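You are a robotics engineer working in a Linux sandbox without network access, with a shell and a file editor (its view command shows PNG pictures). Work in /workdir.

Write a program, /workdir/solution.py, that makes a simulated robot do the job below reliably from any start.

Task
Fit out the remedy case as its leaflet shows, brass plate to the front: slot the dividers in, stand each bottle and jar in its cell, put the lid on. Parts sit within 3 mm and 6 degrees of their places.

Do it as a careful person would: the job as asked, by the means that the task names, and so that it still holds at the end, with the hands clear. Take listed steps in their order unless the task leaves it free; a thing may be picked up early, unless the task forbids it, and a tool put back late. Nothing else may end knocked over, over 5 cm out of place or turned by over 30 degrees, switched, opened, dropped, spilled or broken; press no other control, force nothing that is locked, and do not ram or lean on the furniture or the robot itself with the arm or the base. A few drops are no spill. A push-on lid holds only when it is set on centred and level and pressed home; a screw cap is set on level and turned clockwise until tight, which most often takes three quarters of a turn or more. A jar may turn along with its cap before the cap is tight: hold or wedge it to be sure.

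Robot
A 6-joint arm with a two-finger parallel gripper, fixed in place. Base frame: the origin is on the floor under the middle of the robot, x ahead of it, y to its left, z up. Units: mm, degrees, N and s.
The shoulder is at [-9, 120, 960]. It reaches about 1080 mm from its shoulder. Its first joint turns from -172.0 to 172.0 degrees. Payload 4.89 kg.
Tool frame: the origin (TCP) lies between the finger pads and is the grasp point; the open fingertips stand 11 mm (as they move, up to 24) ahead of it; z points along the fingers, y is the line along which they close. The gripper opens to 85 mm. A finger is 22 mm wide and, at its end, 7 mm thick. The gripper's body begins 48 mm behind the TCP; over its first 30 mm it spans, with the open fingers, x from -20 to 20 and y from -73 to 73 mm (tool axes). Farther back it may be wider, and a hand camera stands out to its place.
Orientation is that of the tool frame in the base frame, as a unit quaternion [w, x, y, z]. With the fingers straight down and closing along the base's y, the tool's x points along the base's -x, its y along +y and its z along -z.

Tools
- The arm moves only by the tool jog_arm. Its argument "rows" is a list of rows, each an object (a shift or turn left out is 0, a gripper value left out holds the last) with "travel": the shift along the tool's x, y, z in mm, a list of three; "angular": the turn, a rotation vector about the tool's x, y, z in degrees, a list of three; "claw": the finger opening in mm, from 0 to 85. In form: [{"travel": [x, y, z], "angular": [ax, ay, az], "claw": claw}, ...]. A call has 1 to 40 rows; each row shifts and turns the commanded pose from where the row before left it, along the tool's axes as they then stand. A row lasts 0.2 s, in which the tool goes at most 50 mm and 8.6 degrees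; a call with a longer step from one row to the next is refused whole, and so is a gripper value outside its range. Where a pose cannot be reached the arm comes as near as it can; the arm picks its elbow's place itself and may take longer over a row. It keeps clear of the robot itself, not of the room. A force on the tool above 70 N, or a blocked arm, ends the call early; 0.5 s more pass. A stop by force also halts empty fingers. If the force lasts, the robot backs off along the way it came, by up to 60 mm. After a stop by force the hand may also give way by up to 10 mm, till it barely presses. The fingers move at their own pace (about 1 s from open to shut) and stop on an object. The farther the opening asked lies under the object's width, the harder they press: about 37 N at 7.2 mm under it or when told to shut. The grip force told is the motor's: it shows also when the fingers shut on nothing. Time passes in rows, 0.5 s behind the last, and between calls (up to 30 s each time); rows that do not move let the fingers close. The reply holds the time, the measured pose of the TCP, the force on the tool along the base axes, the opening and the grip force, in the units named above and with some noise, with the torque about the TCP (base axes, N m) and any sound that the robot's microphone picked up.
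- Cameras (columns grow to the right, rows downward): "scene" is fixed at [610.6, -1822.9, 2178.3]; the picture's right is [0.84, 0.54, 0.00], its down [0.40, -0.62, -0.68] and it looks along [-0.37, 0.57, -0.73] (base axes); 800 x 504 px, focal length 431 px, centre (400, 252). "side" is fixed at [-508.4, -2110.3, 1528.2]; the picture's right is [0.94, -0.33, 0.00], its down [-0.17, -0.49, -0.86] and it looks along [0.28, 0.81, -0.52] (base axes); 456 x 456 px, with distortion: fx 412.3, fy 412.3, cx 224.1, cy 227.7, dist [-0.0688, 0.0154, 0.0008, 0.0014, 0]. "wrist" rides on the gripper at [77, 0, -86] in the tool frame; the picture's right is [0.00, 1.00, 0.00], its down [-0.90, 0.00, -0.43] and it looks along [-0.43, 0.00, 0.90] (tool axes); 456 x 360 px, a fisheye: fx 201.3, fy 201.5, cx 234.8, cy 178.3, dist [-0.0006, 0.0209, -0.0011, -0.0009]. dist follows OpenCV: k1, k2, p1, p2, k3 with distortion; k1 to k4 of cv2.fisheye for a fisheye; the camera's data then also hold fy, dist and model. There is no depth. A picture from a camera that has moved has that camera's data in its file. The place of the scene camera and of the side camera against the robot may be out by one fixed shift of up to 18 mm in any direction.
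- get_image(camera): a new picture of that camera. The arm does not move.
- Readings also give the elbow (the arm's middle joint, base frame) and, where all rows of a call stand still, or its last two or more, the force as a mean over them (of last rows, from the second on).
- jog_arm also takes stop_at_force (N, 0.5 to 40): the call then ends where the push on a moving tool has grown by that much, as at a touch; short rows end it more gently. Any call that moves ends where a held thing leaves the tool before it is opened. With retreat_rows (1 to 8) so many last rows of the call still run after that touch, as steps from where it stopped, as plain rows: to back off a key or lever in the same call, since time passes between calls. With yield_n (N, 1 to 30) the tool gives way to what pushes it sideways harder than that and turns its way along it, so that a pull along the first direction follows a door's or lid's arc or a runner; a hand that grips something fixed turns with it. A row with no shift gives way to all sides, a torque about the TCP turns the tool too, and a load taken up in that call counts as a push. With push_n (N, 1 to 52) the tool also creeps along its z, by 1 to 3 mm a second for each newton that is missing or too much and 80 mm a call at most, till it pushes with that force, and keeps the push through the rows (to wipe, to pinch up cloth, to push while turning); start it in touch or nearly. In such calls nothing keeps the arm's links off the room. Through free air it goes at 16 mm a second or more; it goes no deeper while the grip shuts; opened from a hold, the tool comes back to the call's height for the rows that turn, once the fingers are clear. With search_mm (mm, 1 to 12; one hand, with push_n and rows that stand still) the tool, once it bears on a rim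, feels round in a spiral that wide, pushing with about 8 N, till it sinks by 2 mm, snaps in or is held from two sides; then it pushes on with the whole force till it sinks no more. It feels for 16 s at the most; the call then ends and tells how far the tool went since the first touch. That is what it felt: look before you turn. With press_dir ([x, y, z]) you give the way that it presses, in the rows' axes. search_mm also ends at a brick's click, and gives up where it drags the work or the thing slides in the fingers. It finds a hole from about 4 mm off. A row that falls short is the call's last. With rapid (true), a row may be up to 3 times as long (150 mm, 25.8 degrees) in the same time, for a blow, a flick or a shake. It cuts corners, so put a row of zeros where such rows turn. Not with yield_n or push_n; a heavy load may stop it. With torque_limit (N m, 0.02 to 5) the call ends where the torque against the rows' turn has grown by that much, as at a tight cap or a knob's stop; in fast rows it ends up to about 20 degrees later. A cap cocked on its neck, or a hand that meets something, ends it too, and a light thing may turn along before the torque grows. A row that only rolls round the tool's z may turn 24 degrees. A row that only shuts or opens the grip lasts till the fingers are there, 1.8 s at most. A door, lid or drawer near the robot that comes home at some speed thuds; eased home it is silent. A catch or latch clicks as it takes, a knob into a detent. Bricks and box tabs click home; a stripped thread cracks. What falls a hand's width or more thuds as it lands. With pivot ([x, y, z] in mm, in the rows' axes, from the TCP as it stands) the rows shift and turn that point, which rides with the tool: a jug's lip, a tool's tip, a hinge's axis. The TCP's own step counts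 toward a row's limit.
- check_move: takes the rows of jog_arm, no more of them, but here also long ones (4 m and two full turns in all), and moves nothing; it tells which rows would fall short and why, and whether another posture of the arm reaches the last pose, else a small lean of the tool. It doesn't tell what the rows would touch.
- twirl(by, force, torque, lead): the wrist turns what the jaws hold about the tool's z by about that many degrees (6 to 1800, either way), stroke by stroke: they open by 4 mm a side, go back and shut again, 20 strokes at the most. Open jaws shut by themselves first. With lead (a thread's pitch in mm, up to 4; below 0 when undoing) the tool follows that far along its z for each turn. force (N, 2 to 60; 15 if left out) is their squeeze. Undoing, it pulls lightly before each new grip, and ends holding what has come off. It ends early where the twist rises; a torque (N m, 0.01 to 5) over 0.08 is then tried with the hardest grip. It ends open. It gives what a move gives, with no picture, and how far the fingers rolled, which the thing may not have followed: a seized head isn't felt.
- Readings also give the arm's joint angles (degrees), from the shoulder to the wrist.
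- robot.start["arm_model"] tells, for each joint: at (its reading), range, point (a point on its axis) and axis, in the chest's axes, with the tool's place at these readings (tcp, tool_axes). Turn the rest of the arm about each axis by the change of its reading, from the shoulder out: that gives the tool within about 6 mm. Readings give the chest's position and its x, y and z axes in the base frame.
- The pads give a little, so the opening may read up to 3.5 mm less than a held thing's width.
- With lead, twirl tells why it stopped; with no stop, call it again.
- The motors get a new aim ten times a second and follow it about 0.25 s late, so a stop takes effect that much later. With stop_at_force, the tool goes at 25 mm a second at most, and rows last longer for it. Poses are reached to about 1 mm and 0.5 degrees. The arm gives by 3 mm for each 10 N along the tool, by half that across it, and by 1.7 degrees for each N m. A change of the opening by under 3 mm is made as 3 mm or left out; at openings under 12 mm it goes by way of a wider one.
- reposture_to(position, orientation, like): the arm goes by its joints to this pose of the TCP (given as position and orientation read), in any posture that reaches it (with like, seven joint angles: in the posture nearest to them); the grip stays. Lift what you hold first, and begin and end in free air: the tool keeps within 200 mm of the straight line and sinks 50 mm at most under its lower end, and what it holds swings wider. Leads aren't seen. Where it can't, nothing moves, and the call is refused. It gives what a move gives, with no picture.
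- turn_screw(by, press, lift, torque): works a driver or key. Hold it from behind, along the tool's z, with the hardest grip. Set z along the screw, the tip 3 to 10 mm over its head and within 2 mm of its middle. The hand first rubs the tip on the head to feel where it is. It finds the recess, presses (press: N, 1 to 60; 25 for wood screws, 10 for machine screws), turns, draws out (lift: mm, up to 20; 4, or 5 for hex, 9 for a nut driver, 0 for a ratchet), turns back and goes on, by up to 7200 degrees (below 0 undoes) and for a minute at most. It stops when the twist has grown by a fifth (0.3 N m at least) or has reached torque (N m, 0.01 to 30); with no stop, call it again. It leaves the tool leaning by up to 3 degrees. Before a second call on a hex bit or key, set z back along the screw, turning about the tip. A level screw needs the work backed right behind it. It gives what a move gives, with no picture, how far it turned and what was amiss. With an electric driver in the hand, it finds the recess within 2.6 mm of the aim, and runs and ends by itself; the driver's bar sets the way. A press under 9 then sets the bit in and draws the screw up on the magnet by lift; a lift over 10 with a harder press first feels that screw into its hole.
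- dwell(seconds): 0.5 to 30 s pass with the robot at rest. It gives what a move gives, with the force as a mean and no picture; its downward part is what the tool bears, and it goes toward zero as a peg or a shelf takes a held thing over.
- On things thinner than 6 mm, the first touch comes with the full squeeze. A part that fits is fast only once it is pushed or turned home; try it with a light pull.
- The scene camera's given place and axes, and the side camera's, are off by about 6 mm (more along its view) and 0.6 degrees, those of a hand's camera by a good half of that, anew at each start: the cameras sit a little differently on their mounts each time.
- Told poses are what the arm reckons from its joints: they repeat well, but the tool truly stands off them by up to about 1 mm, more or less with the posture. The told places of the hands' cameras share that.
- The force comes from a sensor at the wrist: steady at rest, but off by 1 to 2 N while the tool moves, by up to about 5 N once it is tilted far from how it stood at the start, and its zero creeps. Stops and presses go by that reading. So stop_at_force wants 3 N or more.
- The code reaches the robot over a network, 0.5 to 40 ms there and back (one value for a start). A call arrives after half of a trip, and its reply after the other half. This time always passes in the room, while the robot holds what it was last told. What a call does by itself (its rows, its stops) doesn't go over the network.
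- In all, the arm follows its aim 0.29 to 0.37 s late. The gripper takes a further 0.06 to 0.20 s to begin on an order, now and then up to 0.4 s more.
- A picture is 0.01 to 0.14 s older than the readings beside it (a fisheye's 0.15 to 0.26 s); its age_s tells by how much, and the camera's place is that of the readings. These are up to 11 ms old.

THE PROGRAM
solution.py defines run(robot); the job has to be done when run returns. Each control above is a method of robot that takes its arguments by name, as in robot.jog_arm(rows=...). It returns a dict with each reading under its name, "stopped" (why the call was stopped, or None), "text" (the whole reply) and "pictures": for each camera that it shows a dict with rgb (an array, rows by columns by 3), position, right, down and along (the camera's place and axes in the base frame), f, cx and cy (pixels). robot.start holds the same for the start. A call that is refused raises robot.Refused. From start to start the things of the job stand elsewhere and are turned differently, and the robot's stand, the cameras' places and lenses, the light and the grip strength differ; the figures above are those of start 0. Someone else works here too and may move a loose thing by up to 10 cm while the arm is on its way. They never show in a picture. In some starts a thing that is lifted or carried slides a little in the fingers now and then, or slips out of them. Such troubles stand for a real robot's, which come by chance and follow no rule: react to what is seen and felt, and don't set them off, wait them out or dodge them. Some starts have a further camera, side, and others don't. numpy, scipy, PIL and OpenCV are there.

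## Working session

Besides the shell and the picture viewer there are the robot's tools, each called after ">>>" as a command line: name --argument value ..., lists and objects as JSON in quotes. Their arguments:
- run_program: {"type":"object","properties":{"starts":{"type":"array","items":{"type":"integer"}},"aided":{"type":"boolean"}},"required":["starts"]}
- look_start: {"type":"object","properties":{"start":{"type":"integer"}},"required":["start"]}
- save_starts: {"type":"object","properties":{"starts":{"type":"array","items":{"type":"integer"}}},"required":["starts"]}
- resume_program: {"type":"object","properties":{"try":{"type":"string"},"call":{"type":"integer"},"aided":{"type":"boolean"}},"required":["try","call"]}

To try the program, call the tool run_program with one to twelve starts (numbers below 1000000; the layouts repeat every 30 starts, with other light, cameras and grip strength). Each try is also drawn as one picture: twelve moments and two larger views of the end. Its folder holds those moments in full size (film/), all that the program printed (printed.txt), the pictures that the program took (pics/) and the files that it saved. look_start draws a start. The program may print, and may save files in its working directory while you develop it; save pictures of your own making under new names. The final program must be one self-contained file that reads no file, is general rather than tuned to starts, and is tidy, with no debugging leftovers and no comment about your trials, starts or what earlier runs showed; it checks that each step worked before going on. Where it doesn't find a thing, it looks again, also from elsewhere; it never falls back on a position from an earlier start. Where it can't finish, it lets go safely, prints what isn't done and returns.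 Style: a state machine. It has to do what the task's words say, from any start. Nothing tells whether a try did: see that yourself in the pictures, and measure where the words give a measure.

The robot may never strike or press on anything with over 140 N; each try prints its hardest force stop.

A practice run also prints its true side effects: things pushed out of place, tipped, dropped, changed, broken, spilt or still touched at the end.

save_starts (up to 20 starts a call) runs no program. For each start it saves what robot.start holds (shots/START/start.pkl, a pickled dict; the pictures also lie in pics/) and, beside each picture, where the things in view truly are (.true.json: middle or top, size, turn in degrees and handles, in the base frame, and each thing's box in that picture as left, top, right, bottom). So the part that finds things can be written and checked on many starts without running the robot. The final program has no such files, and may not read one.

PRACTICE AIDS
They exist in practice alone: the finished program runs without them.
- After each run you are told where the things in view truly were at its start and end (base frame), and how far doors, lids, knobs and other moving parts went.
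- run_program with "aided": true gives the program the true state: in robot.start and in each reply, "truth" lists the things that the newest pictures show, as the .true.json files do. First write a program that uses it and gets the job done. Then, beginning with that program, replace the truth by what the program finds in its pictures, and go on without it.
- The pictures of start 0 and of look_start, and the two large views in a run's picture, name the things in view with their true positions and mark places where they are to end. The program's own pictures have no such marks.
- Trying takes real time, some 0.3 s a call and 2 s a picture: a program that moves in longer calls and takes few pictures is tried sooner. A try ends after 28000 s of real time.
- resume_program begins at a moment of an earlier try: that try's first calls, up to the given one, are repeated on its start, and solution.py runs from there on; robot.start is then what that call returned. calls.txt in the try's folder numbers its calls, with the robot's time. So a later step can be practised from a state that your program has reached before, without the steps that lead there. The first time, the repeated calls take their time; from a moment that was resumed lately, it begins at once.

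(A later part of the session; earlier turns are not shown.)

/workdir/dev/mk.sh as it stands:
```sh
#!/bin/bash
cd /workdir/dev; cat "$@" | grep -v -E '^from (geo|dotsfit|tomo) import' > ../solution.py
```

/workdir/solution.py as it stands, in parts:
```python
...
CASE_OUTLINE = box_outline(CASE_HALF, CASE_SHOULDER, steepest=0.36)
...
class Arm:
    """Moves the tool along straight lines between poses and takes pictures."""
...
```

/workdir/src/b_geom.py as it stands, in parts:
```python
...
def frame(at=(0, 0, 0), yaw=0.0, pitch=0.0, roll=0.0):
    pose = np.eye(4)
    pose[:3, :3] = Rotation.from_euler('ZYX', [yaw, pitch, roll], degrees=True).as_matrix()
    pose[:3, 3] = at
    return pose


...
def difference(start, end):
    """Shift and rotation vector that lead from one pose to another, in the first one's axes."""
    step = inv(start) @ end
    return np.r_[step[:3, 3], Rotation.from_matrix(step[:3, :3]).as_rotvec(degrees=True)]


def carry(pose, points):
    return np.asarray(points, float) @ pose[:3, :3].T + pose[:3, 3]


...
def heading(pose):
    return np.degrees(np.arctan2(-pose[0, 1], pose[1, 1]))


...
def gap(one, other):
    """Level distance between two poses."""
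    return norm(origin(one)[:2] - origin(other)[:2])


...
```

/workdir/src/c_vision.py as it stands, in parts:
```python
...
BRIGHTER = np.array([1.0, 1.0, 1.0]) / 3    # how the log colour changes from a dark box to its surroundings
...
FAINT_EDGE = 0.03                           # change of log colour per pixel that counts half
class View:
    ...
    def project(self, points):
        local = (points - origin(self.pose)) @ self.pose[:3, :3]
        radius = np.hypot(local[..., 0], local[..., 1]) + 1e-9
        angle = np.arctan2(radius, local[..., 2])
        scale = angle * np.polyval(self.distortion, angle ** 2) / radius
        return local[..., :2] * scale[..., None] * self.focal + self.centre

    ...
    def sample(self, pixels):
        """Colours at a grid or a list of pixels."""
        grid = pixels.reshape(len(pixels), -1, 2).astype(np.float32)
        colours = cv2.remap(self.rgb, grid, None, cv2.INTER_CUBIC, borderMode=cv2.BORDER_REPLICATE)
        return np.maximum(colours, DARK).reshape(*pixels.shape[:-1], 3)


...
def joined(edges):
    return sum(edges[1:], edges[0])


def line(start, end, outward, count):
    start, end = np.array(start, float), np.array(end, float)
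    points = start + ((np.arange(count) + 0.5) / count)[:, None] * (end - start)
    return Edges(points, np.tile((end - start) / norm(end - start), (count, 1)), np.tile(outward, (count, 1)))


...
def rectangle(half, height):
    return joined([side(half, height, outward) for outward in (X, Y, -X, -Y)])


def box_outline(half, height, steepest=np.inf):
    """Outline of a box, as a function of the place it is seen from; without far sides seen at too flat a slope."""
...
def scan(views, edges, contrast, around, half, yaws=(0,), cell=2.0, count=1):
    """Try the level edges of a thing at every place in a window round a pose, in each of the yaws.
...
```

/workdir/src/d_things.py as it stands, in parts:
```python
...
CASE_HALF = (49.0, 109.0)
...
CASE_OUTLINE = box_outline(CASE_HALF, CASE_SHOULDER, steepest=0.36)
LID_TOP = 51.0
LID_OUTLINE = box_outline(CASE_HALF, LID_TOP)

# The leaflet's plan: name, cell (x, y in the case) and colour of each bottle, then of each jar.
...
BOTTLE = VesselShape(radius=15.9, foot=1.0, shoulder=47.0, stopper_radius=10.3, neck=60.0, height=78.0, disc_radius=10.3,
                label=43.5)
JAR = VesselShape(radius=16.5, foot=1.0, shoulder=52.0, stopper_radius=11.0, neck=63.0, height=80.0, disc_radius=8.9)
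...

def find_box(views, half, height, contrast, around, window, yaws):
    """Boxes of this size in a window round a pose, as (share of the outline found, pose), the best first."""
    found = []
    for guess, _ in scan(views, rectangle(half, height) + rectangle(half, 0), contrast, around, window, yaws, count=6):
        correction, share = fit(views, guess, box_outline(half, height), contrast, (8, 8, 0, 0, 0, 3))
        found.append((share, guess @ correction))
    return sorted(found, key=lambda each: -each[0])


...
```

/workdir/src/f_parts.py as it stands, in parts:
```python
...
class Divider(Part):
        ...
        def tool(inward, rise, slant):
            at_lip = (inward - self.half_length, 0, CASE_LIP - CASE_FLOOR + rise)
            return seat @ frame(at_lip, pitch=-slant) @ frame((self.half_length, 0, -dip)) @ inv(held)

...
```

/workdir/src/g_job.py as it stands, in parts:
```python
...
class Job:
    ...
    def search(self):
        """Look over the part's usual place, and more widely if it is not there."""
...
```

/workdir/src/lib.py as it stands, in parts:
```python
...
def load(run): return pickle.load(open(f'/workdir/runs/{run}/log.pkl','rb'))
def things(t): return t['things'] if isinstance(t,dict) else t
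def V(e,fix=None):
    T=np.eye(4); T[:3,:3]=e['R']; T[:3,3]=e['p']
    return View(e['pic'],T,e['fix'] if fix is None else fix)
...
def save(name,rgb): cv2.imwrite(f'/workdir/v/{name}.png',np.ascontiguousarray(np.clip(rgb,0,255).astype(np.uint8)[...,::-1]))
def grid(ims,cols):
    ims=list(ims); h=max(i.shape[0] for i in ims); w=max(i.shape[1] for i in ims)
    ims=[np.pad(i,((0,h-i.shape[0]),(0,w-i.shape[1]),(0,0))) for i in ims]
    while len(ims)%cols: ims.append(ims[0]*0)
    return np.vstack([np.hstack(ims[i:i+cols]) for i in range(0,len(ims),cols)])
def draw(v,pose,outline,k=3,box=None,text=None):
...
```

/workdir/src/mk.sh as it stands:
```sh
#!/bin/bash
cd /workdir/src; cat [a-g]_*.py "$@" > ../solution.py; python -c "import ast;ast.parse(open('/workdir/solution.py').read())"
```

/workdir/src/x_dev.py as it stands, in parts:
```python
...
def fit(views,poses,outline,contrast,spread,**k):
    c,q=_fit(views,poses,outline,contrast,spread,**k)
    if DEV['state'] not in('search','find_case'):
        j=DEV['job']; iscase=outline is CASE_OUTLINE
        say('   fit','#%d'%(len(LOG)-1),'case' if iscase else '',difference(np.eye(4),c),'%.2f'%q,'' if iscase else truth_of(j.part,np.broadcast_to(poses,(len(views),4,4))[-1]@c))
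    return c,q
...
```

```bash
cd /workdir; for s in 4 9 16 5 12; do echo == $s; head -2 runs/014_start$s/dev.txt | tail -1; grep " case \[" runs/014_start$s/dev.txt | tail -2; grep -A45 -m1 "^pick lid" runs/014_start$s/dev.txt | grep -v "^\(draw_out\|insert\|pick\|   gap\)" | head -14 | sed 's/  */ /g' ; done; sed -n 10,22p runs/014_start5/dev.txt;  sed -n 60,68p runs/014_start5/dev.txt
```

```text
== 4
  case [845.2 -74.4 752.8] -14.064698067895597 [ 5.3  1.1  7.4 -0.2  0.4  0.3]
   fit #90 case [-0.1 -0.   0.   0.   0.  -0. ] 0.94 
   fit #95 case [-0.1  0.1  0.   0.   0.   0.1] 0.91 
 fit #101 [ 0.1 0.7 0.9 0.5 -0.2 -0.2] 0.98 true [-0.1 -0.4 -1. ] tilt 0
 fit #102 [-0. 0.5 1.2 0.5 -0.1 -0. ] 0.98 true [-0.3 -0.1 -0.7] tilt 1
 fit #103 [-0.1 0.7 1.1 0.5 0.1 -0.1] 0.96 true [-0.4 -0.2 -1.3] tilt 1
 fit #104 [-0.5 0.6 0.9 0.5 0.3 -0.1] 0.96 true [-0.2 -0.4 -1.1] tilt 0
 fit #105 [ 0.5 0.7 1.5 0.4 -0.6 -0. ] 0.96 true [-0.1 -0.1 -0.8] tilt 1
 fit #106 [ 0.2 0.5 1.3 0.5 -0.3 -0.2] 0.98 true [-0.1 -0.4 -1.4] tilt 1
 touch 12.0 short of aim [-0. 0.1 6.3] F [-0.2 0.4 0.1]
release lid t 793.6
verify lid t 796.0
 fit #108 [ 0.2 -0.3 0.5 0. -0.5 0. ] 0.90 true [ 0.2 -0.5 -0.9] tilt 0
 FINAL short [-0.3 -0.8 -0.8] tilt 0 | short [-0.1 -0.5 -0.8] tilt 0 | short [ 0. -0.3 -0.8] tilt 0 | short [ 0.1 0. -0.8] tilt 0 | long [ 0.9 0.1 -0.8] tilt 0 | hawth [ 0.7 0.7 -0.8] tilt 0 | valer [ 0.6 0.4 -0.8] tilt 0 | arnic [ 0.7 -0.8 -0.8] tilt 0 | thyme [ 0.3 -0.1 -0.8] tilt 0 | yarro [ 0.1 -0.4 -0.8] tilt 0 | viole [-0. -1.4 -0.8] tilt 0 | marig [-0.2 -1.6 -0.8] tilt 0 | sage [ 0.2 0.3 -0.8] tilt 0 | rose [ 0. 0. -0.8] tilt 0 | linde [ 0.1 -1.2 -0.8] tilt 0 | lid [ 0.1 -0.9 -0.3] tilt 0
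== 9
  case [ 829.2 -145.   752.2] -14.434620331188377 [-2.   1.6  3.4 -0.3  0.5 -0. ]
   fit #144 case [ 0.1  0.3  0.   0.   0.  -0. ] 0.65 
   fit #156 case [ 0.1 -0.1  0.   0.   0.   0. ] 0.80 
 fit #135 [ 0.4 0.7 -0.1 0.4 -0.4 0.5] 0.94 true [-0.2 -0.1 0.1] tilt 0
 fit #136 [ 0.7 1. 0.2 0.7 -0.4 0.4] 0.94 true [-0.3 0.5 -0.4] tilt 0
 fit #137 [ 0.3 1.7 0.1 1.1 -0.3 0.4] 0.93 true [-0.5 0.8 -0.1] tilt 1
 fit #138 [ 0.4 2. -0. 1.5 -0.4 0.5] 0.94 true [0.1 0.1 0. ] tilt 1
 fit #139 [ 1.8 2. 0.4 1.6 -1.1 0.5] 0.94 true [-0.2 0.4 -0.2] tilt 2
 fit #140 [ 1.2 2.3 -0. 1.6 -1. 0.3] 0.93 true [0.1 0.2 0.7] tilt 1
 fit #141 [ 1.4 3.3 0.5 2.5 -1. 0.3] 0.94 true [-0.1 0.9 -0.5] tilt 2
 fit #142 [ 0.3 4.2 0.5 3. -0.1 0.5] 0.96 true [-0.2 -0.1 0.5] tilt 3
put_back lid t 932.1
 touch 5.0 short of aim [-0.8 -0.3 5.1] F [0.2 0.5 1.8]
 fit #144 case [ 0.1 0.3 0. 0. 0. -0. ] 0.65 
locate lid t 954.3
 fit #145 [-0.5 0.1 0. 0. 0. 0.2] 0.80 true [ 0.1 -0.3 0.3] tilt 0
 fit #146 [ 0. -0.1 0. 0. 0. 0.1] 0.77 true [ 0.1 -0.1 0.3] tilt 0
== 16
  case [810.1 158.4 752.2] 7.354361498454792 [-0.7  4.3  0.   0.1  0.8 -0.3]
   fit #128 case [-0.2 -0.1  0.   0.   0.   0.1] 0.60 
   fit #139 case [ 0.2 -0.1  0.   0.   0.  -0.1] 0.59 
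 fit #202 [ 1.1 -1.5 0.1 0.3 -0.5 0.7] 0.96 true [-1.3 1.2 0.2] tilt 1
 fit #203 [ 3.3 -0.9 0.1 0.9 -1.5 0.7] 0.96 true [-2. 0.4 0.2] tilt 1
 fit #204 [ 3.6 -0.5 -0.1 1. -2.1 0.8] 0.97 true [-2.1 1.1 0.1] tilt 2
 fit #205 [ 3.8 -0.2 -0.2 1.2 -2.3 0.7] 0.97 true [-1.5 0.3 -0.2] tilt 2
 touch 12.0 short of aim [ 1.2 -0.2 5.6] F [ 3. -0.6 0.5]
release lid t 1550.8
verify lid t 1553.3
 fit #207 [ 1.2 0.1 0.1 0.2 0.3 -0. ] 0.64 true [-2.2 0.9 0.2] tilt 0
 FINAL short [-1. 0.1 -0.2] tilt 0 | short [ 0.1 0.4 -0.2] tilt 0 | short [ 0.1 -0.1 -0.2] tilt 0 | short [ 1.2 0.2 -0.2] tilt 0 | long [-0.7 0.2 -0.2] tilt 0 | hawth [-0.5 0.7 -0.2] tilt 0 | valer [-0.6 0.2 -0.2] tilt 0 | arnic [-0.9 -1.2 -0.2] tilt 0 | thyme [-1.1 -2.7 -0.2] tilt 0 | yarro [ 0.2 -0.3 -0.2] tilt 0 | viole [-0.1 -0.4 -0.2] tilt 0 | marig [ 1.9 -0.1 -0.2] tilt 0 | sage [ 2.8 -0.7 -0.2] tilt 0 | rose [-1. 1.4 -0.2] tilt 0 | linde [-0.4 -1.2 -0.2] tilt 0 | lid [-0.8 0.8 0.3] tilt 0
== 5
  case [739.8 -41.8 752.4] -5.892801383190691 [ 0.9 -1.4 -0.7  0.5  0.  -0.5]
   fit #100 case [-1.1 -0.4  0.   0.   0.  -0.1] 0.59 
   fit #105 case [-0.3  0.6  0.   0.   0.   0.3] 0.73 
 ! Dropped t 870.2 in pick from pick [ 0.1 0.1 29.9]
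start_over lid t 870.2
locate lid t 872.2
 fit #111 [-3.3 0.6 0. 0. 0. -0.5] 0.83 true [ 0.6 -0.7 0.1] tilt 0
 fit #112 [ 1.2 -0.7 0. 0. 0. -0.1] 0.81 true [-0.6 -0.1 0.1] tilt 0
 fit #112 [-0.5 0.4 0. 0. 0. -0.1] 0.66 true [-0.1 -0.4 0.1] tilt 0
 grip [ 0. 0. 87.] tilt 0
 fit #113 [ 1. -0.6 -1.2 0.8 -0.3 0.4] 0.96 true [-1.3 1.2 0.1] tilt 0
 fit #114 [ 3.2 0.1 -1.2 1.2 -1.7 0.4] 0.95 true [-1. 1.2 0.1] tilt 1
 fit #115 [ 4. 0.3 -1.1 1.2 -2.1 0.5] 0.97 true [-1.3 0.1 0.7] tilt 2
 fit #116 [ 3.8 1. -1.3 2. -2.1 0.4] 0.94 true [-0.9 1.1 1.1] tilt 2
 fit #117 [ 5.8 1.6 -0.9 2.4 -3.3 0.4] 0.95 true [-1.5 0.8 0.9] tilt 4
 fit #118 [ 6.9 1.6 -0.5 2.6 -4.1 0.2] 0.95 true [-1.3 1. 0.4] tilt 5
 fit #119 [ 8.1 2.3 -0.1 3.1 -4.8 -0. ] 0.95 true [-1.6 1. -0.1] tilt 6
== 12
  case [693.5  21.7 752. ] -1.291201546109683 [-1.8 -2.7 -3.2 -0.3  0.1  0.1]
   fit #98 case [ 0.4 -0.1  0.   0.   0.  -0. ] 0.64 
   fit #103 case [-0.7  0.   0.   0.   0.  -0. ] 0.76 
 fit #109 [ 0.1 0.7 -0.7 0. -0.5 -0.5] 0.92 true [-0.3 -0.6 0.7] tilt 0
 fit #110 [ 0.7 0.3 0.2 -0.6 -0.9 -0.4] 0.92 true [ 0.4 -0.6 -0.1] tilt 0
 touch 12.0 short of aim [-0.4 0.6 6.2] F [ 0.4 -0.7 1.2]
release lid t 751.6
verify lid t 754.1
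 fit #112 [ 0.8 0.1 0.1 1. -0.5 -0.1] 0.74 true [-0.3 0.1 0.4] tilt 0
 FINAL short [0.7 0.5 0. ] tilt 0 | short [-0.4 39.5 0. ] tilt 0 | short [-0.4 -0.5 0. ] tilt 0 | short [-0.4 0.5 0. ] tilt 0 | long [0.5 0.2 0. ] tilt 0 | hawth [-1. 0. 0.] tilt 0 | valer [0.1 1. 0. ] tilt 0 | arnic [0.1 1. 0. ] tilt 0 | thyme [ 1.2 -1. 0. ] tilt 0 | yarro [ 0.3 -0. 0. ] tilt 0 | viole [ 0.1 -1. 0. ] tilt 0 | marig [1.1 0. 0. ] tilt 0 | sage [ 1.1 -0. 0. ] tilt 0 | rose [1.2 1. 0. ] tilt 0 | linde [ 0.3 -0.1 0. ] tilt 0 | lid [ 0.2 -0.5 0.5] tilt 0
pick short divider 1 t 40.4
insert short divider 1 t 47.6
   fit #12  [-3.3  1.3 -0.3  0.   0.1  0. ] 0.85 true [  3.   -1.5 -19.6] tilt 1
   touch 4.0 short of aim [-0.4  0.5 10.2] F [-0.6  0.4  0.9]
   gap 0.0
draw_out short divider 1 t 60.3
level short divider 1 t 62.9
   touch 20.0 short of aim [ 0.6 -0.3 30.8] F [-0.8  0.5  4.4]
insert short divider 1 t 73.8
   fit #13  [-0.1  1.3  0.5  0.   0.   0. ] 0.77 true [-0.5 -1.4 -0.7] tilt 1
   touch 5.0 short of aim [-0.1  0.2  6.1] F [-0.1  1.5  1.3]
   gap 0.0
release short divider 1 t 97.3
insert short divider 4 t 216.1
   fit #28  [-0.   1.5 -0.2  0.  -0.   0. ] 0.89 true [ 0.1 -1.5 -0.1] tilt 0
   touch 5.0 short of aim [-1.1  0.6  3.1] F [ 0.2  0.9 -0.1]
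   gap 0.7
draw_out short divider 4 t 235.2
level short divider 4 t 238.0
put_back short divider 4 t 249.3
   touch 5.0 short of aim [ 0.9 -1.4  2.6] F [-0.4  0.4  1.1]
   fit #30 case [-1.3  0.6  0.   0.   0.   0.6] 0.55 
```

```bash
cd /workdir; awk '$2>=84 && $2<=96' runs/014_start7/calls.txt; sed -n 20,27p runs/014_start7/dev.txt; cp solution.py /tmp/keep.py; cat > src/x_peek.py <<'E'

def run(robot):
    arm=Arm(robot); np.set_printoptions(precision=1,suppress=True)
    d=robot.get_image(camera='wrist')
    t=d['truth']; t=t['things'] if isinstance(t,dict) else t
    print('open',arm.opening,'tcp',arm.pose[:3,3])
    for x in t:
        c=np.array(x['centre'])
        if norm(c[:2]-arm.pose[:2,3])<30: print(x['name'],c,c-arm.pose[:3,3],x['tilt'])
E
src/mk.sh x_peek.py
```

```text
74 84.3 s jog_arm
75 85.2 s jog_arm
76 86.0 s jog_arm
77 87.4 s jog_arm
78 88.9 s jog_arm
79 90.5 s jog_arm
80 90.5 s check_move
81 93.5 s jog_arm
82 94.8 s jog_arm
83 95.6 s jog_arm
84 95.6 s check_move
   fit #15  [ 0.  -1.   0.   0.   0.   0.6] 0.66 true [-0.7  1.1  0.4] tilt 0
   fit #16  [ 0.   0.6  0.   0.   0.  -0.1] 0.88 true [-0.7  0.5  0.4] tilt 0
   fit #16  [ 0.  -0.   0.   0.   0.  -0.3] 0.70 true [-0.7  0.6  0.4] tilt 0
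   grip [14.  0. 40.] tilt 0
pick short divider 2 t 81.4
insert short divider 2 t 90.5
  ! Dropped t 93.5 in insert from pick [  15.4 -249.9  101.4]
start_over short divider 2 t 93.5
```

>>> resume_program --try "014_start7" --call 80 --aided true

```text
start 7: the program ran to its end; ended at 91 s after 1 calls; force stops 0; side effects: rc cross2 is still touched; picture: runs/015_start7/film.png
truly, at the start (base frame, mm): short divider middle [703.0, 460.0, 775.0], turned -82.0 degrees; short divider middle [709.0, 421.0, 775.0], turned -82.0 degrees; short divider middle [715.0, 381.0, 775.0], turned -82.0 degrees; short divider middle [721.0, 342.0, 775.0], turned -82.0 degrees; long divider middle [804.0, 415.0, 775.0], turned -82.0 degrees; hawthorn tincture bottle middle [623.0, -26.0, 791.0], turned -82.0 degrees; valerian tincture bottle middle [568.0, 380.0, 791.0], turned -82.0 degrees; arnica tincture bottle middle [710.0, -135.0, 791.0], turned -82.0 degrees; thyme tincture bottle middle [636.0, 299.0, 791.0], turned -82.0 degrees; yarrow tincture bottle middle [654.0, -204.0, 791.0], turned -82.0 degrees; corked violet jar middle [555.0, 469.0, 792.0], turned -82.0 degrees; corked marigold jar middle [707.0, -192.0, 792.0], turned 58.0 degrees; corked sage jar middle [637.0, -85.0, 792.0], turned -82.0 degrees; corked rose jar middle [573.0, 315.0, 792.0], turned -82.0 degrees; corked linden jar middle [707.0, -63.0, 792.0], turned -148.0 degrees; case lid middle [840.0, -91.0, 796.0], turned -82.0 degrees
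truly, at the end (base frame, mm): short divider middle [703.0, 460.0, 775.0], turned -82.0 degrees; short divider middle [709.0, 421.0, 775.0], turned -82.0 degrees; short divider middle [714.0, 381.0, 876.0], turned -82.0 degrees; short divider middle [722.0, 89.0, 782.0], turned -82.0 degrees; long divider middle [804.0, 415.0, 775.0], turned -82.0 degrees; hawthorn tincture bottle middle [623.0, -26.0, 791.0], turned -82.0 degrees; valerian tincture bottle middle [568.0, 380.0, 791.0], turned -82.0 degrees; arnica tincture bottle middle [710.0, -135.0, 791.0], turned -82.0 degrees; thyme tincture bottle middle [636.0, 299.0, 791.0], turned -82.0 degrees; yarrow tincture bottle middle [654.0, -204.0, 791.0], turned -82.0 degrees; corked violet jar middle [555.0, 469.0, 792.0], turned -82.0 degrees; corked marigold jar middle [707.0, -192.0, 792.0], turned 58.0 degrees; corked sage jar middle [637.0, -85.0, 792.0], turned -82.0 degrees; corked rose jar middle [573.0, 315.0, 792.0], turned -82.0 degrees; corked linden jar middle [707.0, -63.0, 792.0], turned -148.0 degrees; case lid middle [840.0, -91.0, 796.0], turned -82.0 degrees
open 3.2 tcp [729.5 382.7 895.9]
short divider [714. 381. 876.] [-15.5  -1.7 -19.9] 0
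```

```bash
cd /workdir/src; cp /tmp/keep.py ../solution.py; cat > t_c1.py <<'E'
from lib import *
ims=[]
for run,ks in (('014_start16',(57,58)),('014_start5',(34,35)),('014_start16',(122,123))):
    L=load(run)
    for k in ks:
        e=L[k]; v=V(e); 
        im=draw(v,L[ks[1]+1]['case'],CASE_OUTLINE,k=2,box=(300,150),text=f'{run} {k}'); ims.append(im)
save('a',grid(ims,2))
E
python t_c1.py
```

```text
(no output)
```

View /workdir/v/a.png

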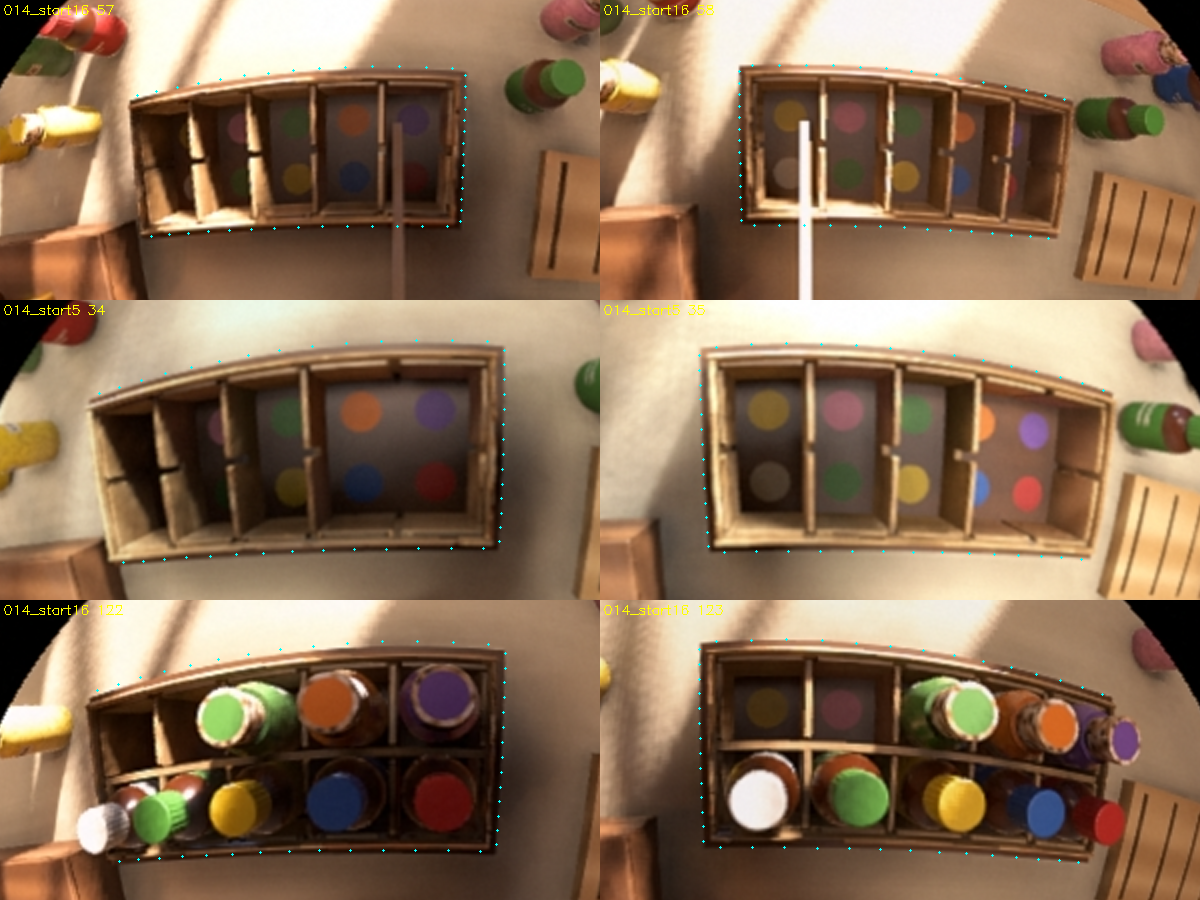

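```bash
cd /workdir/src; cat > t_c2.py <<'E'
from lib import *
import re
def nums(s): return np.array([float(x) for x in s.split()])
for s in (2,3,4,5,6,8,9,10,11,12,16):
    run=f'014_start{s}'; L=load(run); T=open(f'/workdir/runs/{run}/dev.txt').read().split('\n')
    F=[];R=[]
    for i,l in enumerate(T):
        if l.startswith('insert short'):
            m=re.findall(r'\[(.*?)\]',T[i+1])
            if len(m)==2 and abs(nums(m[1])[2])<5: F.append(nums(m[0])[:3]); R.append(nums(m[1]))
    F=np.array(F);R=np.array(R)
    case0=[e for e in L if e['case'] is not None][0]['case']
    # racks untouched: truth of vessels vs est not needed; seated dividers
    e=[e for e in L if e['tag']=='verify short divider 4'][-1]
    c=[carry(inv(case0),t['centre']) for t in things(e['truth']) if 'short' in t['name']]
    c=np.array(sorted(c,key=lambda p:p[1])); 
    c[:,1]-=np.rint((c[:,1]-20)/40)*40+20
    print(s,'fit',np.median(F,0)[:2],'resid',np.median(R,0)[:2],'nofit',np.median(R+F,0)[:2],'case0 err',c.mean(0)[:2], 'yaw %.2f'%heading(case0),'fix',L[-1]['fix'])
E
python t_c2.py
```

```text
2 fit [-0.8 -0.2] resid [-0.6   0.05] nofit [-1.55 -0.2 ] case0 err [-2.21  0.08] yaw -7.48 fix [-1.01  0.95 -4.19  0.02  0.26 -0.19]
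3 fit [-1.45  0.1 ] resid [0.35 0.  ] nofit [-0.9   0.25] case0 err [-0.1  -0.79] yaw 4.42 fix [-1.68 -1.35 -1.34 -0.11  0.56 -0.02]
4 fit [-0.6  -0.05] resid [-0.6 -0.3] nofit [-1.15 -0.35] case0 err [-1.19 -0.36] yaw -14.06 fix [ 5.32  1.06  7.44 -0.19  0.35  0.3 ]
5 fit [-0.1  1.2] resid [-0.1 -0.8] nofit [-0.4  0.3] case0 err [-3.5   1.44] yaw -5.89 fix [ 0.85 -1.35 -0.73  0.49  0.02 -0.47]
6 fit [-0.15 -0.05] resid [-0.3  -0.25] nofit [-0.4 -0.3] case0 err [-1.08  0.18] yaw -9.88 fix [ 2.31  3.87  1.94  0.5  -0.05  0.01]
8 fit [-1.1  0.5] resid [-0.5  -0.45] nofit [-1.45  0.05] case0 err [-1.14 -0.23] yaw 9.56 fix [ 0.78  1.95  0.87  0.18 -0.14 -0.15]
9 fit [-1.85 -0.5 ] resid [0.   0.95] nofit [-1.75  0.35] case0 err [-1.89  0.58] yaw -14.43 fix [-2.02  1.6   3.44 -0.27  0.51 -0.05]
10 fit [-0.85  0.45] resid [-0.1  -0.25] nofit [-1.    0.45] case0 err [-1.65 -0.59] yaw 14.00 fix [-0.02  5.01 -0.56 -0.14  0.22  0.19]
11 fit [-1.15  1.1 ] resid [ 0.4 -1.4] nofit [-0.8 -0.4] case0 err [-1.45 -0.62] yaw 12.24 fix [ 2.37 -3.53 -0.06  0.06 -0.23 -0.27]
12 fit [-1.1  -0.55] resid [-0.2   0.15] nofit [-1.3  -0.25] case0 err [-1.48 -0.02] yaw -1.29 fix [-1.83 -2.74 -3.2  -0.27  0.05  0.07]
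16 fit [-0.1   0.65] resid [-1.15 -0.2 ] nofit [-1.6   0.25] case0 err [-4.24 -0.89] yaw 7.35 fix [-0.71  4.25  0.05  0.14  0.79 -0.33]
```

```bash
cd /workdir/src; cat > t_c3.py <<'E'
from lib import *
RIM_GRID=np.stack(np.meshgrid(np.arange(-60,60.1,0.5),np.arange(-120,120.1,0.5),[52.0],indexing='ij'),-1)[:,:,0]
def rim_picture(views,case):
    halves=[np.log(v.sample(v.project(carry(case,RIM_GRID))).mean(-1)) for v in views]
    out=[]
    for h in halves:
        h=cv2.GaussianBlur(h,(0,0),1.0)-cv2.GaussianBlur(h,(0,0),4.0)
        out.append(h/np.sqrt(cv2.GaussianBlur(h*h,(0,0),8.0)+0.03**2))
    return np.where(RIM_GRID[...,1]>0,*out).astype(np.float32)
beyond=np.max(abs(RIM_GRID[...,:2])-CASE_HALF,axis=-1)
RIM=((beyond>-9)&(beyond<3)&(abs(RIM_GRID[...,1])>20)).astype(np.uint8)
def match(ref,now):
    try: q,w=cv2.findTransformECC(ref,now,np.eye(2,3,dtype=np.float32),cv2.MOTION_EUCLIDEAN,(3,40,1e-4),RIM,3)
    except cv2.error: return np.eye(4),0
    c=np.array([240.,120.]); d=(w[:,:2]@c+w[:,2]-c)*0.5
    return frame((d[1],d[0],0),-np.degrees(np.arctan2(w[1,0],w[0,0]))),q
if __name__=='__main__':
  for s in (3,4,5,9,10,16):
    L=load(f'014_start{s}'); ks=[k for k in range(len(L)-1) if L[k]['tag'].split()[0] in('verify','draw_out','put_back') and L[k+1]['tag']==L[k]['tag'] and 'lid' not in L[k]['tag']]
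    case0=L[ks[0]]['case']; ref=rim_picture([V(L[ks[0]]),V(L[ks[0]+1])],case0); case=case0; out=[]
    for k in ks[1:]:
        vs=[V(L[k]),V(L[k+1])]; 
        for _ in range(2): c,q=match(ref,rim_picture(vs,case)); case=case@c
        d=difference(case0,case); e=difference(case0,L[k+2]['case'])
        out.append('%.1f,%.1f,%.1f q%.2f (%.1f,%.1f,%.1f)'%(d[0],d[1],d[5],q,e[0],e[1],e[5]))
    print(s,' | '.join(out[::2]))
  save('a',np.dstack([np.vstack([ref,rim_picture(vs,case)*(0.4+0.6*RIM)])]*3)*60+128)
E
python t_c3.py
```

```text
3 -0.1,0.2,-0.2 q0.95 (-0.2,-0.4,-0.2) | -1.0,0.7,0.3 q0.95 (-0.9,0.2,0.3) | -0.9,1.1,0.5 q0.94 (-0.8,0.5,0.4) | -0.8,0.8,0.4 q0.89 (-0.8,0.1,0.4) | -0.9,0.8,0.5 q0.88 (-0.8,0.2,0.3) | -1.3,1.1,0.7 q0.76 (-1.3,0.4,0.3) | -0.8,0.8,0.4 q0.77 (-1.1,0.1,0.2)
4 -0.6,-0.2,-0.3 q0.93 (-0.7,-0.1,-0.3) | -0.9,-0.1,0.2 q0.94 (-1.0,0.0,-0.1) | -0.8,-0.3,-0.0 q0.89 (-1.1,-0.1,-0.2) | -0.9,-0.3,-0.0 q0.90 (-1.0,-0.1,-0.1) | -0.6,-0.2,0.1 q0.86 (-1.0,-0.2,-0.2) | -0.7,-0.3,-0.0 q0.83 (-0.9,-0.2,-0.2) | -0.7,-0.3,0.0 q0.80 (-1.0,-0.1,-0.2)
5 -0.1,-0.0,0.2 q0.94 (0.8,0.2,-0.1) | -1.1,0.4,0.7 q0.94 (-1.3,0.5,0.6) | -1.1,0.4,0.7 q0.00 (-3.4,1.9,2.4) | -1.1,0.4,0.7 q0.00 (-3.7,1.7,2.4) | -1.9,2.0,0.6 q0.49 (-4.7,1.9,2.4) | -2.1,2.0,0.8 q0.45 (-3.5,2.3,2.6) | -2.0,2.3,0.7 q0.46 (-4.5,2.1,2.4) | -1.6,1.7,0.6 q0.41 (-4.5,1.6,2.3)
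9 -0.1,0.0,-0.2 q0.96 (-0.4,-0.2,-0.3) | -1.8,0.5,0.4 q0.91 (-2.1,0.3,0.3) | -1.6,1.1,0.4 q0.90 (-1.9,1.0,0.3) | -1.5,1.1,0.3 q0.88 (-1.9,0.7,0.3) | -1.6,1.2,0.5 q0.87 (-2.0,0.8,0.4) | -1.4,1.3,0.5 q0.83 (-1.8,1.0,0.3) | -1.5,1.0,0.3 q0.82 (-2.3,0.7,0.4)
10 -0.1,-0.5,-0.2 q0.96 (-1.0,-0.4,-0.6) | -1.0,-0.1,0.2 q0.95 (-1.8,-0.3,-0.2) | -0.8,-0.1,0.0 q0.92 (-1.8,-0.2,-0.1) | -1.0,-0.1,0.2 q0.90 (-1.8,-0.3,-0.1) | -0.9,-0.1,0.1 q0.82 (-1.8,-0.2,-0.2) | -0.8,0.0,0.2 q0.87 (-1.7,-0.1,-0.1) | -0.8,0.0,0.2 q0.88 (-1.7,-0.2,-0.1)
16 -1.5,-0.6,-0.4 q0.90 (-1.0,-0.9,-0.8) | -1.4,-0.5,-0.7 q0.93 (0.1,-0.6,-0.5) | -1.1,-0.9,-0.4 q0.94 (-1.6,-1.1,-0.3) | -3.6,-0.5,1.1 q0.94 (-2.1,-0.5,1.2) | -4.1,1.2,1.2 q0.90 (-2.3,1.3,1.4) | -3.6,0.8,1.2 q0.93 (-4.1,0.6,1.4) | -3.5,0.7,1.3 q0.93 (-4.0,0.5,1.4) | -3.4,0.8,1.1 q0.87 (-4.2,0.7,1.3) | -3.3,0.9,1.2 q0.84 (-1.7,0.7,1.4) | -3.4,0.9,1.2 q0.80 (-1.7,0.7,1.4) | -3.4,0.7,1.3 q0.81 (-4.4,0.5,1.4)
```

```bash
cd /workdir/src; cat > t_c4.py <<'E'
from lib import *
import re
def nums(s): return np.array([float(x) for x in s.split()])
D={}
for f in glob.glob('/workdir/runs/01[34]_start*/dev.txt'):
    T=open(f).read().split('\n')
    for i,l in enumerate(T):
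        w=l.split()
        if l and l[0]!=' ' and w[0] in('insert','verify'):
            kind=w[1] if w[1] in('short','long','lid') else w[2]
            for m in T[i+1:i+5]:
                if m[:1]!=' ': break
                if 'fit #' in m and 'case' not in m and 'true' in m:
                    a=re.findall(r'\[(.*?)\]',m); q=float(re.search(r'\] (-?\d\.\d\d)',m).group(1))
                    D.setdefault((w[0],kind),[]).append(np.r_[nums(a[0])[:5],nums(a[1]),q])
                if 'gap' in m and 'draw_out' not in ' '.join(T[i+1:i+7]): D.setdefault(('gap',kind),[]).append([float(m.split()[1])])
for k,v in sorted(D.items()):
    v=np.array(v); print(k,len(v)); 
    for p in (3,50,97): print('   ',np.round(np.percentile(v,p,axis=0),1)) if k[0]!='gap' else print(np.round(np.percentile(v,p),1),end=' ')
    if k[0]=='gap': print()
ims=[]
for run,k in (('014_start6',59),('014_start8',71),('014_start3',50),('014_start16',108-2)):
    e=load(run)[k]; v=V(e); pose=v.tool@e['held']; sh=BOTTLE if 'bottle' in e['tag'] else JAR
    ims.append(draw(v,pose,sh.outline,k=3,box=(100,150),text=e['tag']))
save('a',grid(ims,4))
E
python t_c4.py
```

```text
('gap', 'bottle') 65
-2.4 -1.2 0.5 
('gap', 'jar') 65
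-1.9 -0.6 0.3 
('gap', 'lid') 13
-0.8 -0.1 0.3 
('gap', 'long') 13
-1.2 0.9 1.9 
('gap', 'short') 53
-1.5 0.0 1.5 
('insert', 'bottle') 67
    [-1.4 -1.  -3.1 -1.1 -0.5 -1.6 -1.5 -0.8  0.5]
    [-0.2  0.  -1.2 -0.1  1.1 -0.3 -0.4  1.   0.6]
    [0.7 1.4 0.4 0.9 2.7 0.6 1.1 2.7 0.7]
('insert', 'jar') 65
    [-1.  -1.  -1.9 -1.1 -0.  -1.6 -1.3 -1.6  0.5]
    [-0.1  0.1 -0.9 -0.1  0.5 -0.4 -0.2  0.5  0.6]
    [0.7 1.  0.6 0.8 1.2 0.5 0.7 2.9 0.7]
('insert', 'lid') 50
    [-0.8 -0.9 -1.2  0.  -3.7 -1.8 -0.5 -1.3  0.9]
    [ 0.3  0.7 -0.   0.8 -0.3 -0.3  0.4  0.1  1. ]
    [6.4 2.9 1.3 2.8 0.5 0.4 1.2 1.1 1. ]
('insert', 'long') 19
    [-0.8 -0.8 -0.1  0.  -0.2 -2.5 -1.1 -2.4  0.7]
    [ 1.   0.2  0.9  0.   0.2 -0.3 -0.4 -0.4  0.7]
    [2.3 0.7 1.6 0.  0.5 0.5 0.5 1.9 0.8]
('insert', 'short') 66
    [-2.  -1.1 -1.3  0.  -0.1 -1.2 -1.7 -3.4  0.7]
    [-0.6  0.2  0.   0.   0.  -0.3 -0.2 -0.5  0.8]
    [0.7 1.3 1.3 0.  0.2 0.9 1.2 1.3 0.9]
('verify', 'bottle') 65
    [-1.7 -1.9 -1.4  0.   0.  -1.2 -1.3 -2.2  0.5]
    [-0.1 -0.1 -0.4  0.   0.   0.  -0.2 -0.1  0.7]
    [1.6 1.4 1.5 0.  0.  1.  0.7 1.8 0.8]
('verify', 'jar') 65
    [-1.  -1.6 -1.5  0.   0.  -2.2 -1.1 -1.9  0.4]
    [ 0.3  0.   0.2  0.   0.  -0.2 -0.2 -0.6  0.6]
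    [2.3 1.5 1.2 0.  0.  0.7 1.1 1.4 0.8]
('verify', 'lid') 13
    [-3.2 -0.3 -0.5 -0.3 -0.5 -1.6 -1.1 -1.7  0.4]
    [ 0.1  0.3  0.1  0.2  0.   0.2 -0.2  0.3  0.8]
    [ 1.1  1.1  5.7  1.1  4.  11.4  0.8  1.3  0.9]
('verify', 'long') 13
    [-0.5 -1.8 -0.9  0.  -2.1 -0.5 -0.5 -6.5  0.4]
    [ 0.1 -0.2  4.7  0.  -0.2  0.1  0.  -5.2  0.6]
    [1.5 0.7 6.  0.  0.7 0.9 1.4 0.6 0.8]
('verify', 'short') 53
    [-0.6 -0.7 -1.6  0.  -0.4 -1.  -0.8 -1.2  0.6]
    [-0.1  0.  -0.5  0.   0.1  0.  -0.2  0.   0.7]
    [0.3 0.6 0.6 0.  0.9 1.2 0.7 1.8 0.8]Traceback (most recent call last):
  File "/workdir/src/t_c4.py", line 23, in <module>
    e=load(run)[k]; v=V(e); pose=v.tool@e['held']; sh=BOTTLE if 'bottle' in e['tag'] else JAR
                                 ~~~~~~^~~~~~~~~~
ValueError: matmul: Input operand 1 does not have enough dimensions (has 0, gufunc core with signature (n?,k),(k,m?)->(n?,m?) requires 1)
```

View /workdir/v/a.png

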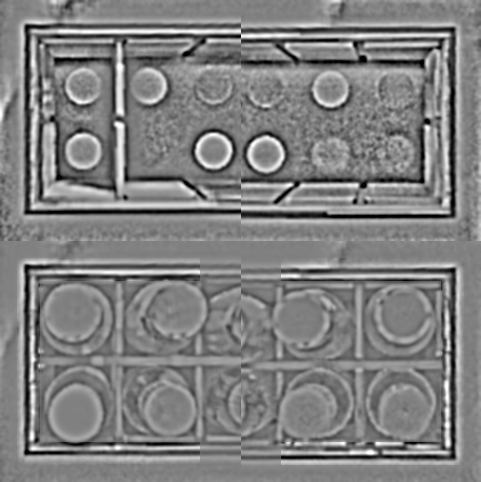

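```bash
cd /workdir/src; cat > t_l1.py <<'E'
from lib import *
L=load('014_start16'); ks=[k for k,e in enumerate(L) if e['tag']=='search lid']
vs=[V(L[k]) for k in ks[:3]]; case=L[ks[0]]['case']
t=[t for t in things(L[ks[0]]['truth']) if 'lid' in t['name']][0]; print(t['centre'],t['turn'] if 'turn' in t else t)
true=frame((*t['centre'][:2],case[2,3]),6)
for share,pose in find_box(vs,CASE_HALF,LID_TOP,BRIGHTER,case@frame((90,-255,0)),(120,120),range(-90,90,3)): print('%.2f'%share,difference(true,pose))
for c in (BRIGHTER,None):
  for v in vs: print(fit([v],true,LID_OUTLINE,c,(4,4,0,0,0,2))[1],end=' ')
save('a',grid([draw(v,true,LID_OUTLINE,k=1) for v in vs]+[draw(V(L[k]),true,LID_OUTLINE,k=1) for k in (200,201,207)],3))
E
python t_l1.py
```

```text
[927.0, -84.0, 796.0] {'name': 'case lid', 'centre': [927.0, -84.0, 796.0], 'size': [218.0, 98.0, 87.0], 'yaw': -84.0, 'tilt': 0, 'foot_top_z': [752.0, 839.0], 'handles': [[927.0, -84.0, 831.0]]}
0.37 [ 1.35 -0.16  0.    0.    0.    0.98]
0.29 [ 1.81 -0.77  0.    0.    0.    0.85]
0.29 [ 60.61 -58.32   0.     0.     0.   -88.23]
0.26 [  1.7  -14.98   0.     0.     0.     0.97]
0.16 [ 62.22 -87.11   0.     0.     0.    90.32]
0.11 [ 32.85 -30.81   0.     0.     0.    -5.96]
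0.5773134748145499 0.48628654930494564 0.5401439571779366 0.6692143452437228 0.6459225459939956 0.7341724936760451 
```

View /workdir/v/a.png

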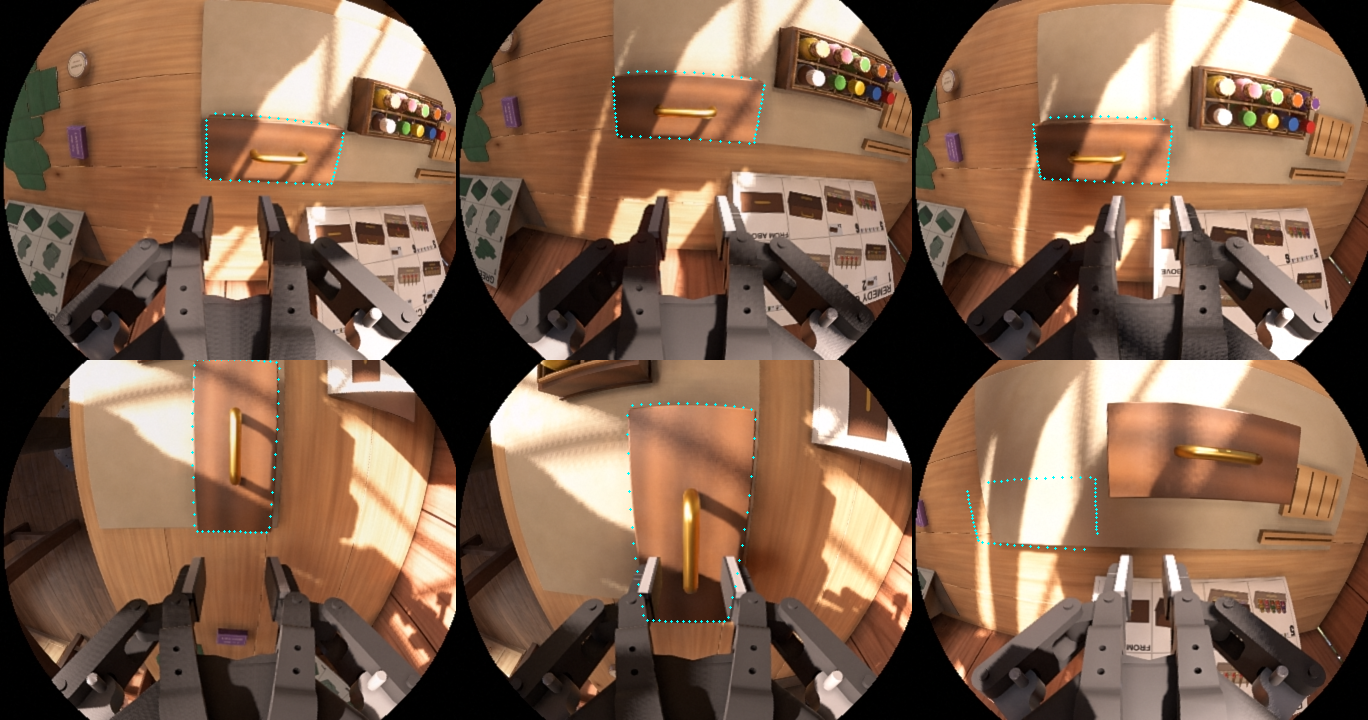

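```bash
cd /workdir/src; python - <<'E'
s=open('d_things.py').read()
s=s.replace("""LID_TOP = 51.0
LID_OUTLINE = box_outline(CASE_HALF, LID_TOP)
""","""LID_TOP, HANDLE_HEIGHT, HANDLE_RADIUS = 51.0, 81.0, 6.0
""")
s=s.replace('''def find_box(views, half, height, contrast, around, window, yaws):''','''class Rim:
    """The look of the case's rim from above its two ends. Later pictures are laid on it to see how the case has moved."""
    CELL = 0.5
    GRID = np.moveaxis(np.mgrid[-60:60.1:CELL, -120:120.1:CELL, 52:53][..., 0], 0, -1)

    def __init__(self, views, case):
        self.pattern = self.flatten(views, case)
        beyond = np.max(abs(self.GRID[..., :2]) - CASE_HALF, axis=-1)
        self.band = ((beyond > -9) & (beyond < 3) & (abs(self.GRID[..., 1]) > 20)).astype(np.uint8)

    def flatten(self, views, case):
        halves = []
        for view in views:
            grey = np.log(view.sample(view.project(carry(case, self.GRID))).mean(-1))
            detail = cv2.GaussianBlur(grey, (0, 0), 1.0) - cv2.GaussianBlur(grey, (0, 0), 4.0)
            halves.append(detail / np.sqrt(cv2.GaussianBlur(detail ** 2, (0, 0), 8.0) + FAINT_EDGE ** 2))
        return np.where(self.GRID[..., 1] > 0, *halves).astype(np.float32)

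    def find(self, views, guess):
        """How well the rim is recognised (up to 1) and the case's pose, which must be within 2 mm of the guess."""
        try:
            match, warp = cv2.findTransformECC(self.pattern, self.flatten(views, guess), np.eye(2, 3, dtype=np.float32),
                                               cv2.MOTION_EUCLIDEAN, (3, 40, 1e-4), self.band, 3)
        except cv2.error:
            return 0.0, guess
        middle = (np.array(self.band.shape[::-1]) - 1) / 2
        y, x = (warp @ np.r_[middle, 1] - middle) * self.CELL
        return match, guess @ frame((x, y, 0), -np.degrees(np.arcsin(warp[1, 0])))


def handle_outline(eye):
    """The two sides of the lid's handle."""
    middle = HANDLE_HEIGHT * Z
    across = np.cross(Y, eye - middle)
    across /= norm(across)
    return joined([line(middle + HANDLE_RADIUS * outward - 32 * Y, middle + HANDLE_RADIUS * outward + 32 * Y, outward, 10)
                   for outward in (across, -across)])


def lid_outline(eye):
    return box_outline(CASE_HALF, LID_TOP)(eye) + handle_outline(eye)


def handle_shows(views, lid):
    """How much yellower the handle's place is than the lid's top beside it."""
    def yellowness(xs, height):
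        points = carry(lid, [(x, y, height) for x in xs for y in range(-30, 31, 10)])
        colours = np.vstack([view.sample(view.project(points)) for view in views])
        return np.median(np.log(colours[:, 1] / colours[:, 2]))
    return yellowness((-3, 0, 3), HANDLE_HEIGHT) - yellowness((-36, 36), LID_TOP)


def find_lid(views, around, window):
    """The lid's pose in a window round a pose, or None."""
    edges = rectangle(CASE_HALF, LID_TOP) + rectangle(CASE_HALF, 0) + handle_outline(1000 * Z)
    found = []
    for guess, _ in scan(views, edges, None, around, window, range(-90, 90, 3), count=8):
        correction, share = fit(views, guess, lid_outline, None, (8, 8, 0, 0, 0, 3))
        found.append((share, handle_shows(views, guess @ correction), guess @ correction))
    return found


def find_box(views, half, height, contrast, around, window, yaws):''')
open('d_things.py','w').write(s)
E
cat > t_l2.py <<'E'
from lib import *
for run in sorted(glob.glob('/workdir/runs/01[34]_start*')):
    run=run.split('/')[-1]; L=load(run); ks=[k for k,e in enumerate(L) if e['tag']=='search lid']
    if not ks: continue
    vs=[V(L[k]) for k in ks[:3]]; case=L[ks[0]]['case']
    t=[t for t in things(L[ks[0]]['truth']) if 'lid' in t['name']][0]
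    true=frame((*t['centre'][:2],case[2,3]),t['yaw']+90)
    F=find_lid(vs,case@frame((90,-255,0)),(120,120))
    good=[f for f in F if gap(f[2],true)<4]; bad=[f for f in F if gap(f[2],true)>=4]
    out=''
    for k,e in enumerate(L):
        if e['tag']=='locate lid': c,q=fit([V(e)],true,lid_outline,None,(6,6,0,0,0,3)); out+=' %.2f/%.2f %s'%(q,handle_shows([V(e)],true@c),difference(np.eye(4),c)[[0,1,5]].round(1))
    print(run[4:],['%.2f %.2f'%f[:2] for f in good[:1]],'bad',['%.2f %.2f d%.0f'%(*f[:2],gap(f[2],true)) for f in sorted(bad,key=lambda f:-f[0])[:2]],out[:75])
E
python t_l2.py
```

```text
start0 ['0.66 0.36'] bad ['0.44 -0.00 d40', '0.39 0.00 d34']  0.71/0.41 [0.4 0.3 0.8] 0.79/0.62 [-0.1  0.4  0.8]
start1 ['0.75 0.37'] bad ['0.52 0.02 d13', '0.42 0.03 d32']  0.80/0.39 [ 0.4 -0.2  0.4] 0.80/0.51 [ 0.4 -0.1  0.4]
start10 ['0.68 0.39'] bad ['0.42 -0.05 d47', '0.35 0.23 d33']  0.78/0.54 [-0.4 -0.   0.2] 0.77/0.45 [ 0.6 -0.   0.4]
start11 ['0.75 0.40'] bad ['0.45 0.03 d12', '0.38 0.01 d34']  0.76/0.43 [0.3 0.7 0.1] 0.77/0.59 [0.5 0.6 0.1]
start12 ['0.70 0.37'] bad ['0.47 -0.03 d26', '0.39 0.29 d25']  0.83/0.41 [ 0.6 -0.  -0.2] 0.80/0.62 [ 0.   0.5 -0.4]
start16 ['0.48 0.20'] bad ['0.29 0.04 d46', '0.21 -0.00 d84']  0.71/0.40 [ 1.4 -0.2  1.1] 0.73/0.49 [ 2.3 -1.3  1.1]
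start2 ['0.76 0.29'] bad ['0.42 0.06 d33', '0.30 0.01 d52']  0.75/0.31 [0.9 0.8 0.5] 0.84/0.56 [0.8 0.7 0.5]
start3 ['0.67 0.31'] bad ['0.38 0.00 d39', '0.34 0.03 d38']  0.84/0.54 [0.8 2.1 0.3] 0.81/0.56 [-0.1  0.7  0.2]
start4 ['0.78 0.35'] bad ['0.52 0.01 d86', '0.50 -0.04 d40']  0.78/0.61 [ 1.1 -0.1  0. ] 0.80/0.51 [1.  0.5 0.1]
start5 ['0.59 0.27'] bad ['0.36 0.30 d15', '0.32 -0.00 d40']  0.76/0.48 [-0.1  0.3 -0.1] 0.75/0.59 [ 0.8 -0.5 -0.2] 0.78/0.44 [-2.5  0.6
start6 ['0.70 0.26'] bad ['0.36 0.04 d32', '0.34 0.02 d48']  0.71/0.59 [0.8 0.2 0.6] 0.69/0.66 [ 1.4 -0.5  0.4]
start8 ['0.77 0.39'] bad ['0.51 0.00 d40', '0.43 0.03 d32']  0.68/0.48 [-0.1 -0.2  0.6] 0.76/0.54 [ 0.2 -0.2  0.4]
start9 ['0.67 0.28'] bad ['0.47 0.28 d15', '0.40 0.03 d24']  0.66/0.43 [-0.3 -0.6 -0.3] 0.67/0.53 [ 0.2 -0.9  0.5] 0.65/0.45 [-0.8 -1.2
```

```bash
cd /workdir/src; cat > t_p1.py <<'E'
from lib import *
def pale(view,pose,h):
    def light(ys): return np.log(view.sample(view.project(carry(pose,[(x,y,40) for x in np.linspace(-0.7*h,0.2*h,12) for y in ys])))).mean(-1)
    return np.median(light((0,)))-np.median(light((-6,6)))
R={True:[],False:[]}
for run in sorted(glob.glob('/workdir/runs/01[34]_start*')):
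    L=load(run.split('/')[-1])
    for k,e in enumerate(L[:-1]):
        if e['tag'].startswith('locate') and 'divider' in e['tag']:
            pose=L[k+1]['part'] if L[k+1]['part'] is not None else e['part']
            if gap(pose,e['part'])>8: pose=e['part']
            there=any('divider' in t['name'] and norm(np.array(t['centre'])[:2]-pose[:2,3])<6 for t in things(e['truth']))
            R[there].append(pale(V(e),pose,100 if 'long' in e['tag'] else 40))
for k,v in R.items(): print(k,len(v),np.percentile(v,[0,2,10,50,90,100]))
E
python t_p1.py
```

```text
True 158 [-0.68  0.15  0.24  0.48  0.65  1.24]
False 15 [-0.97 -0.95 -0.88 -0.8  -0.67 -0.66]
```

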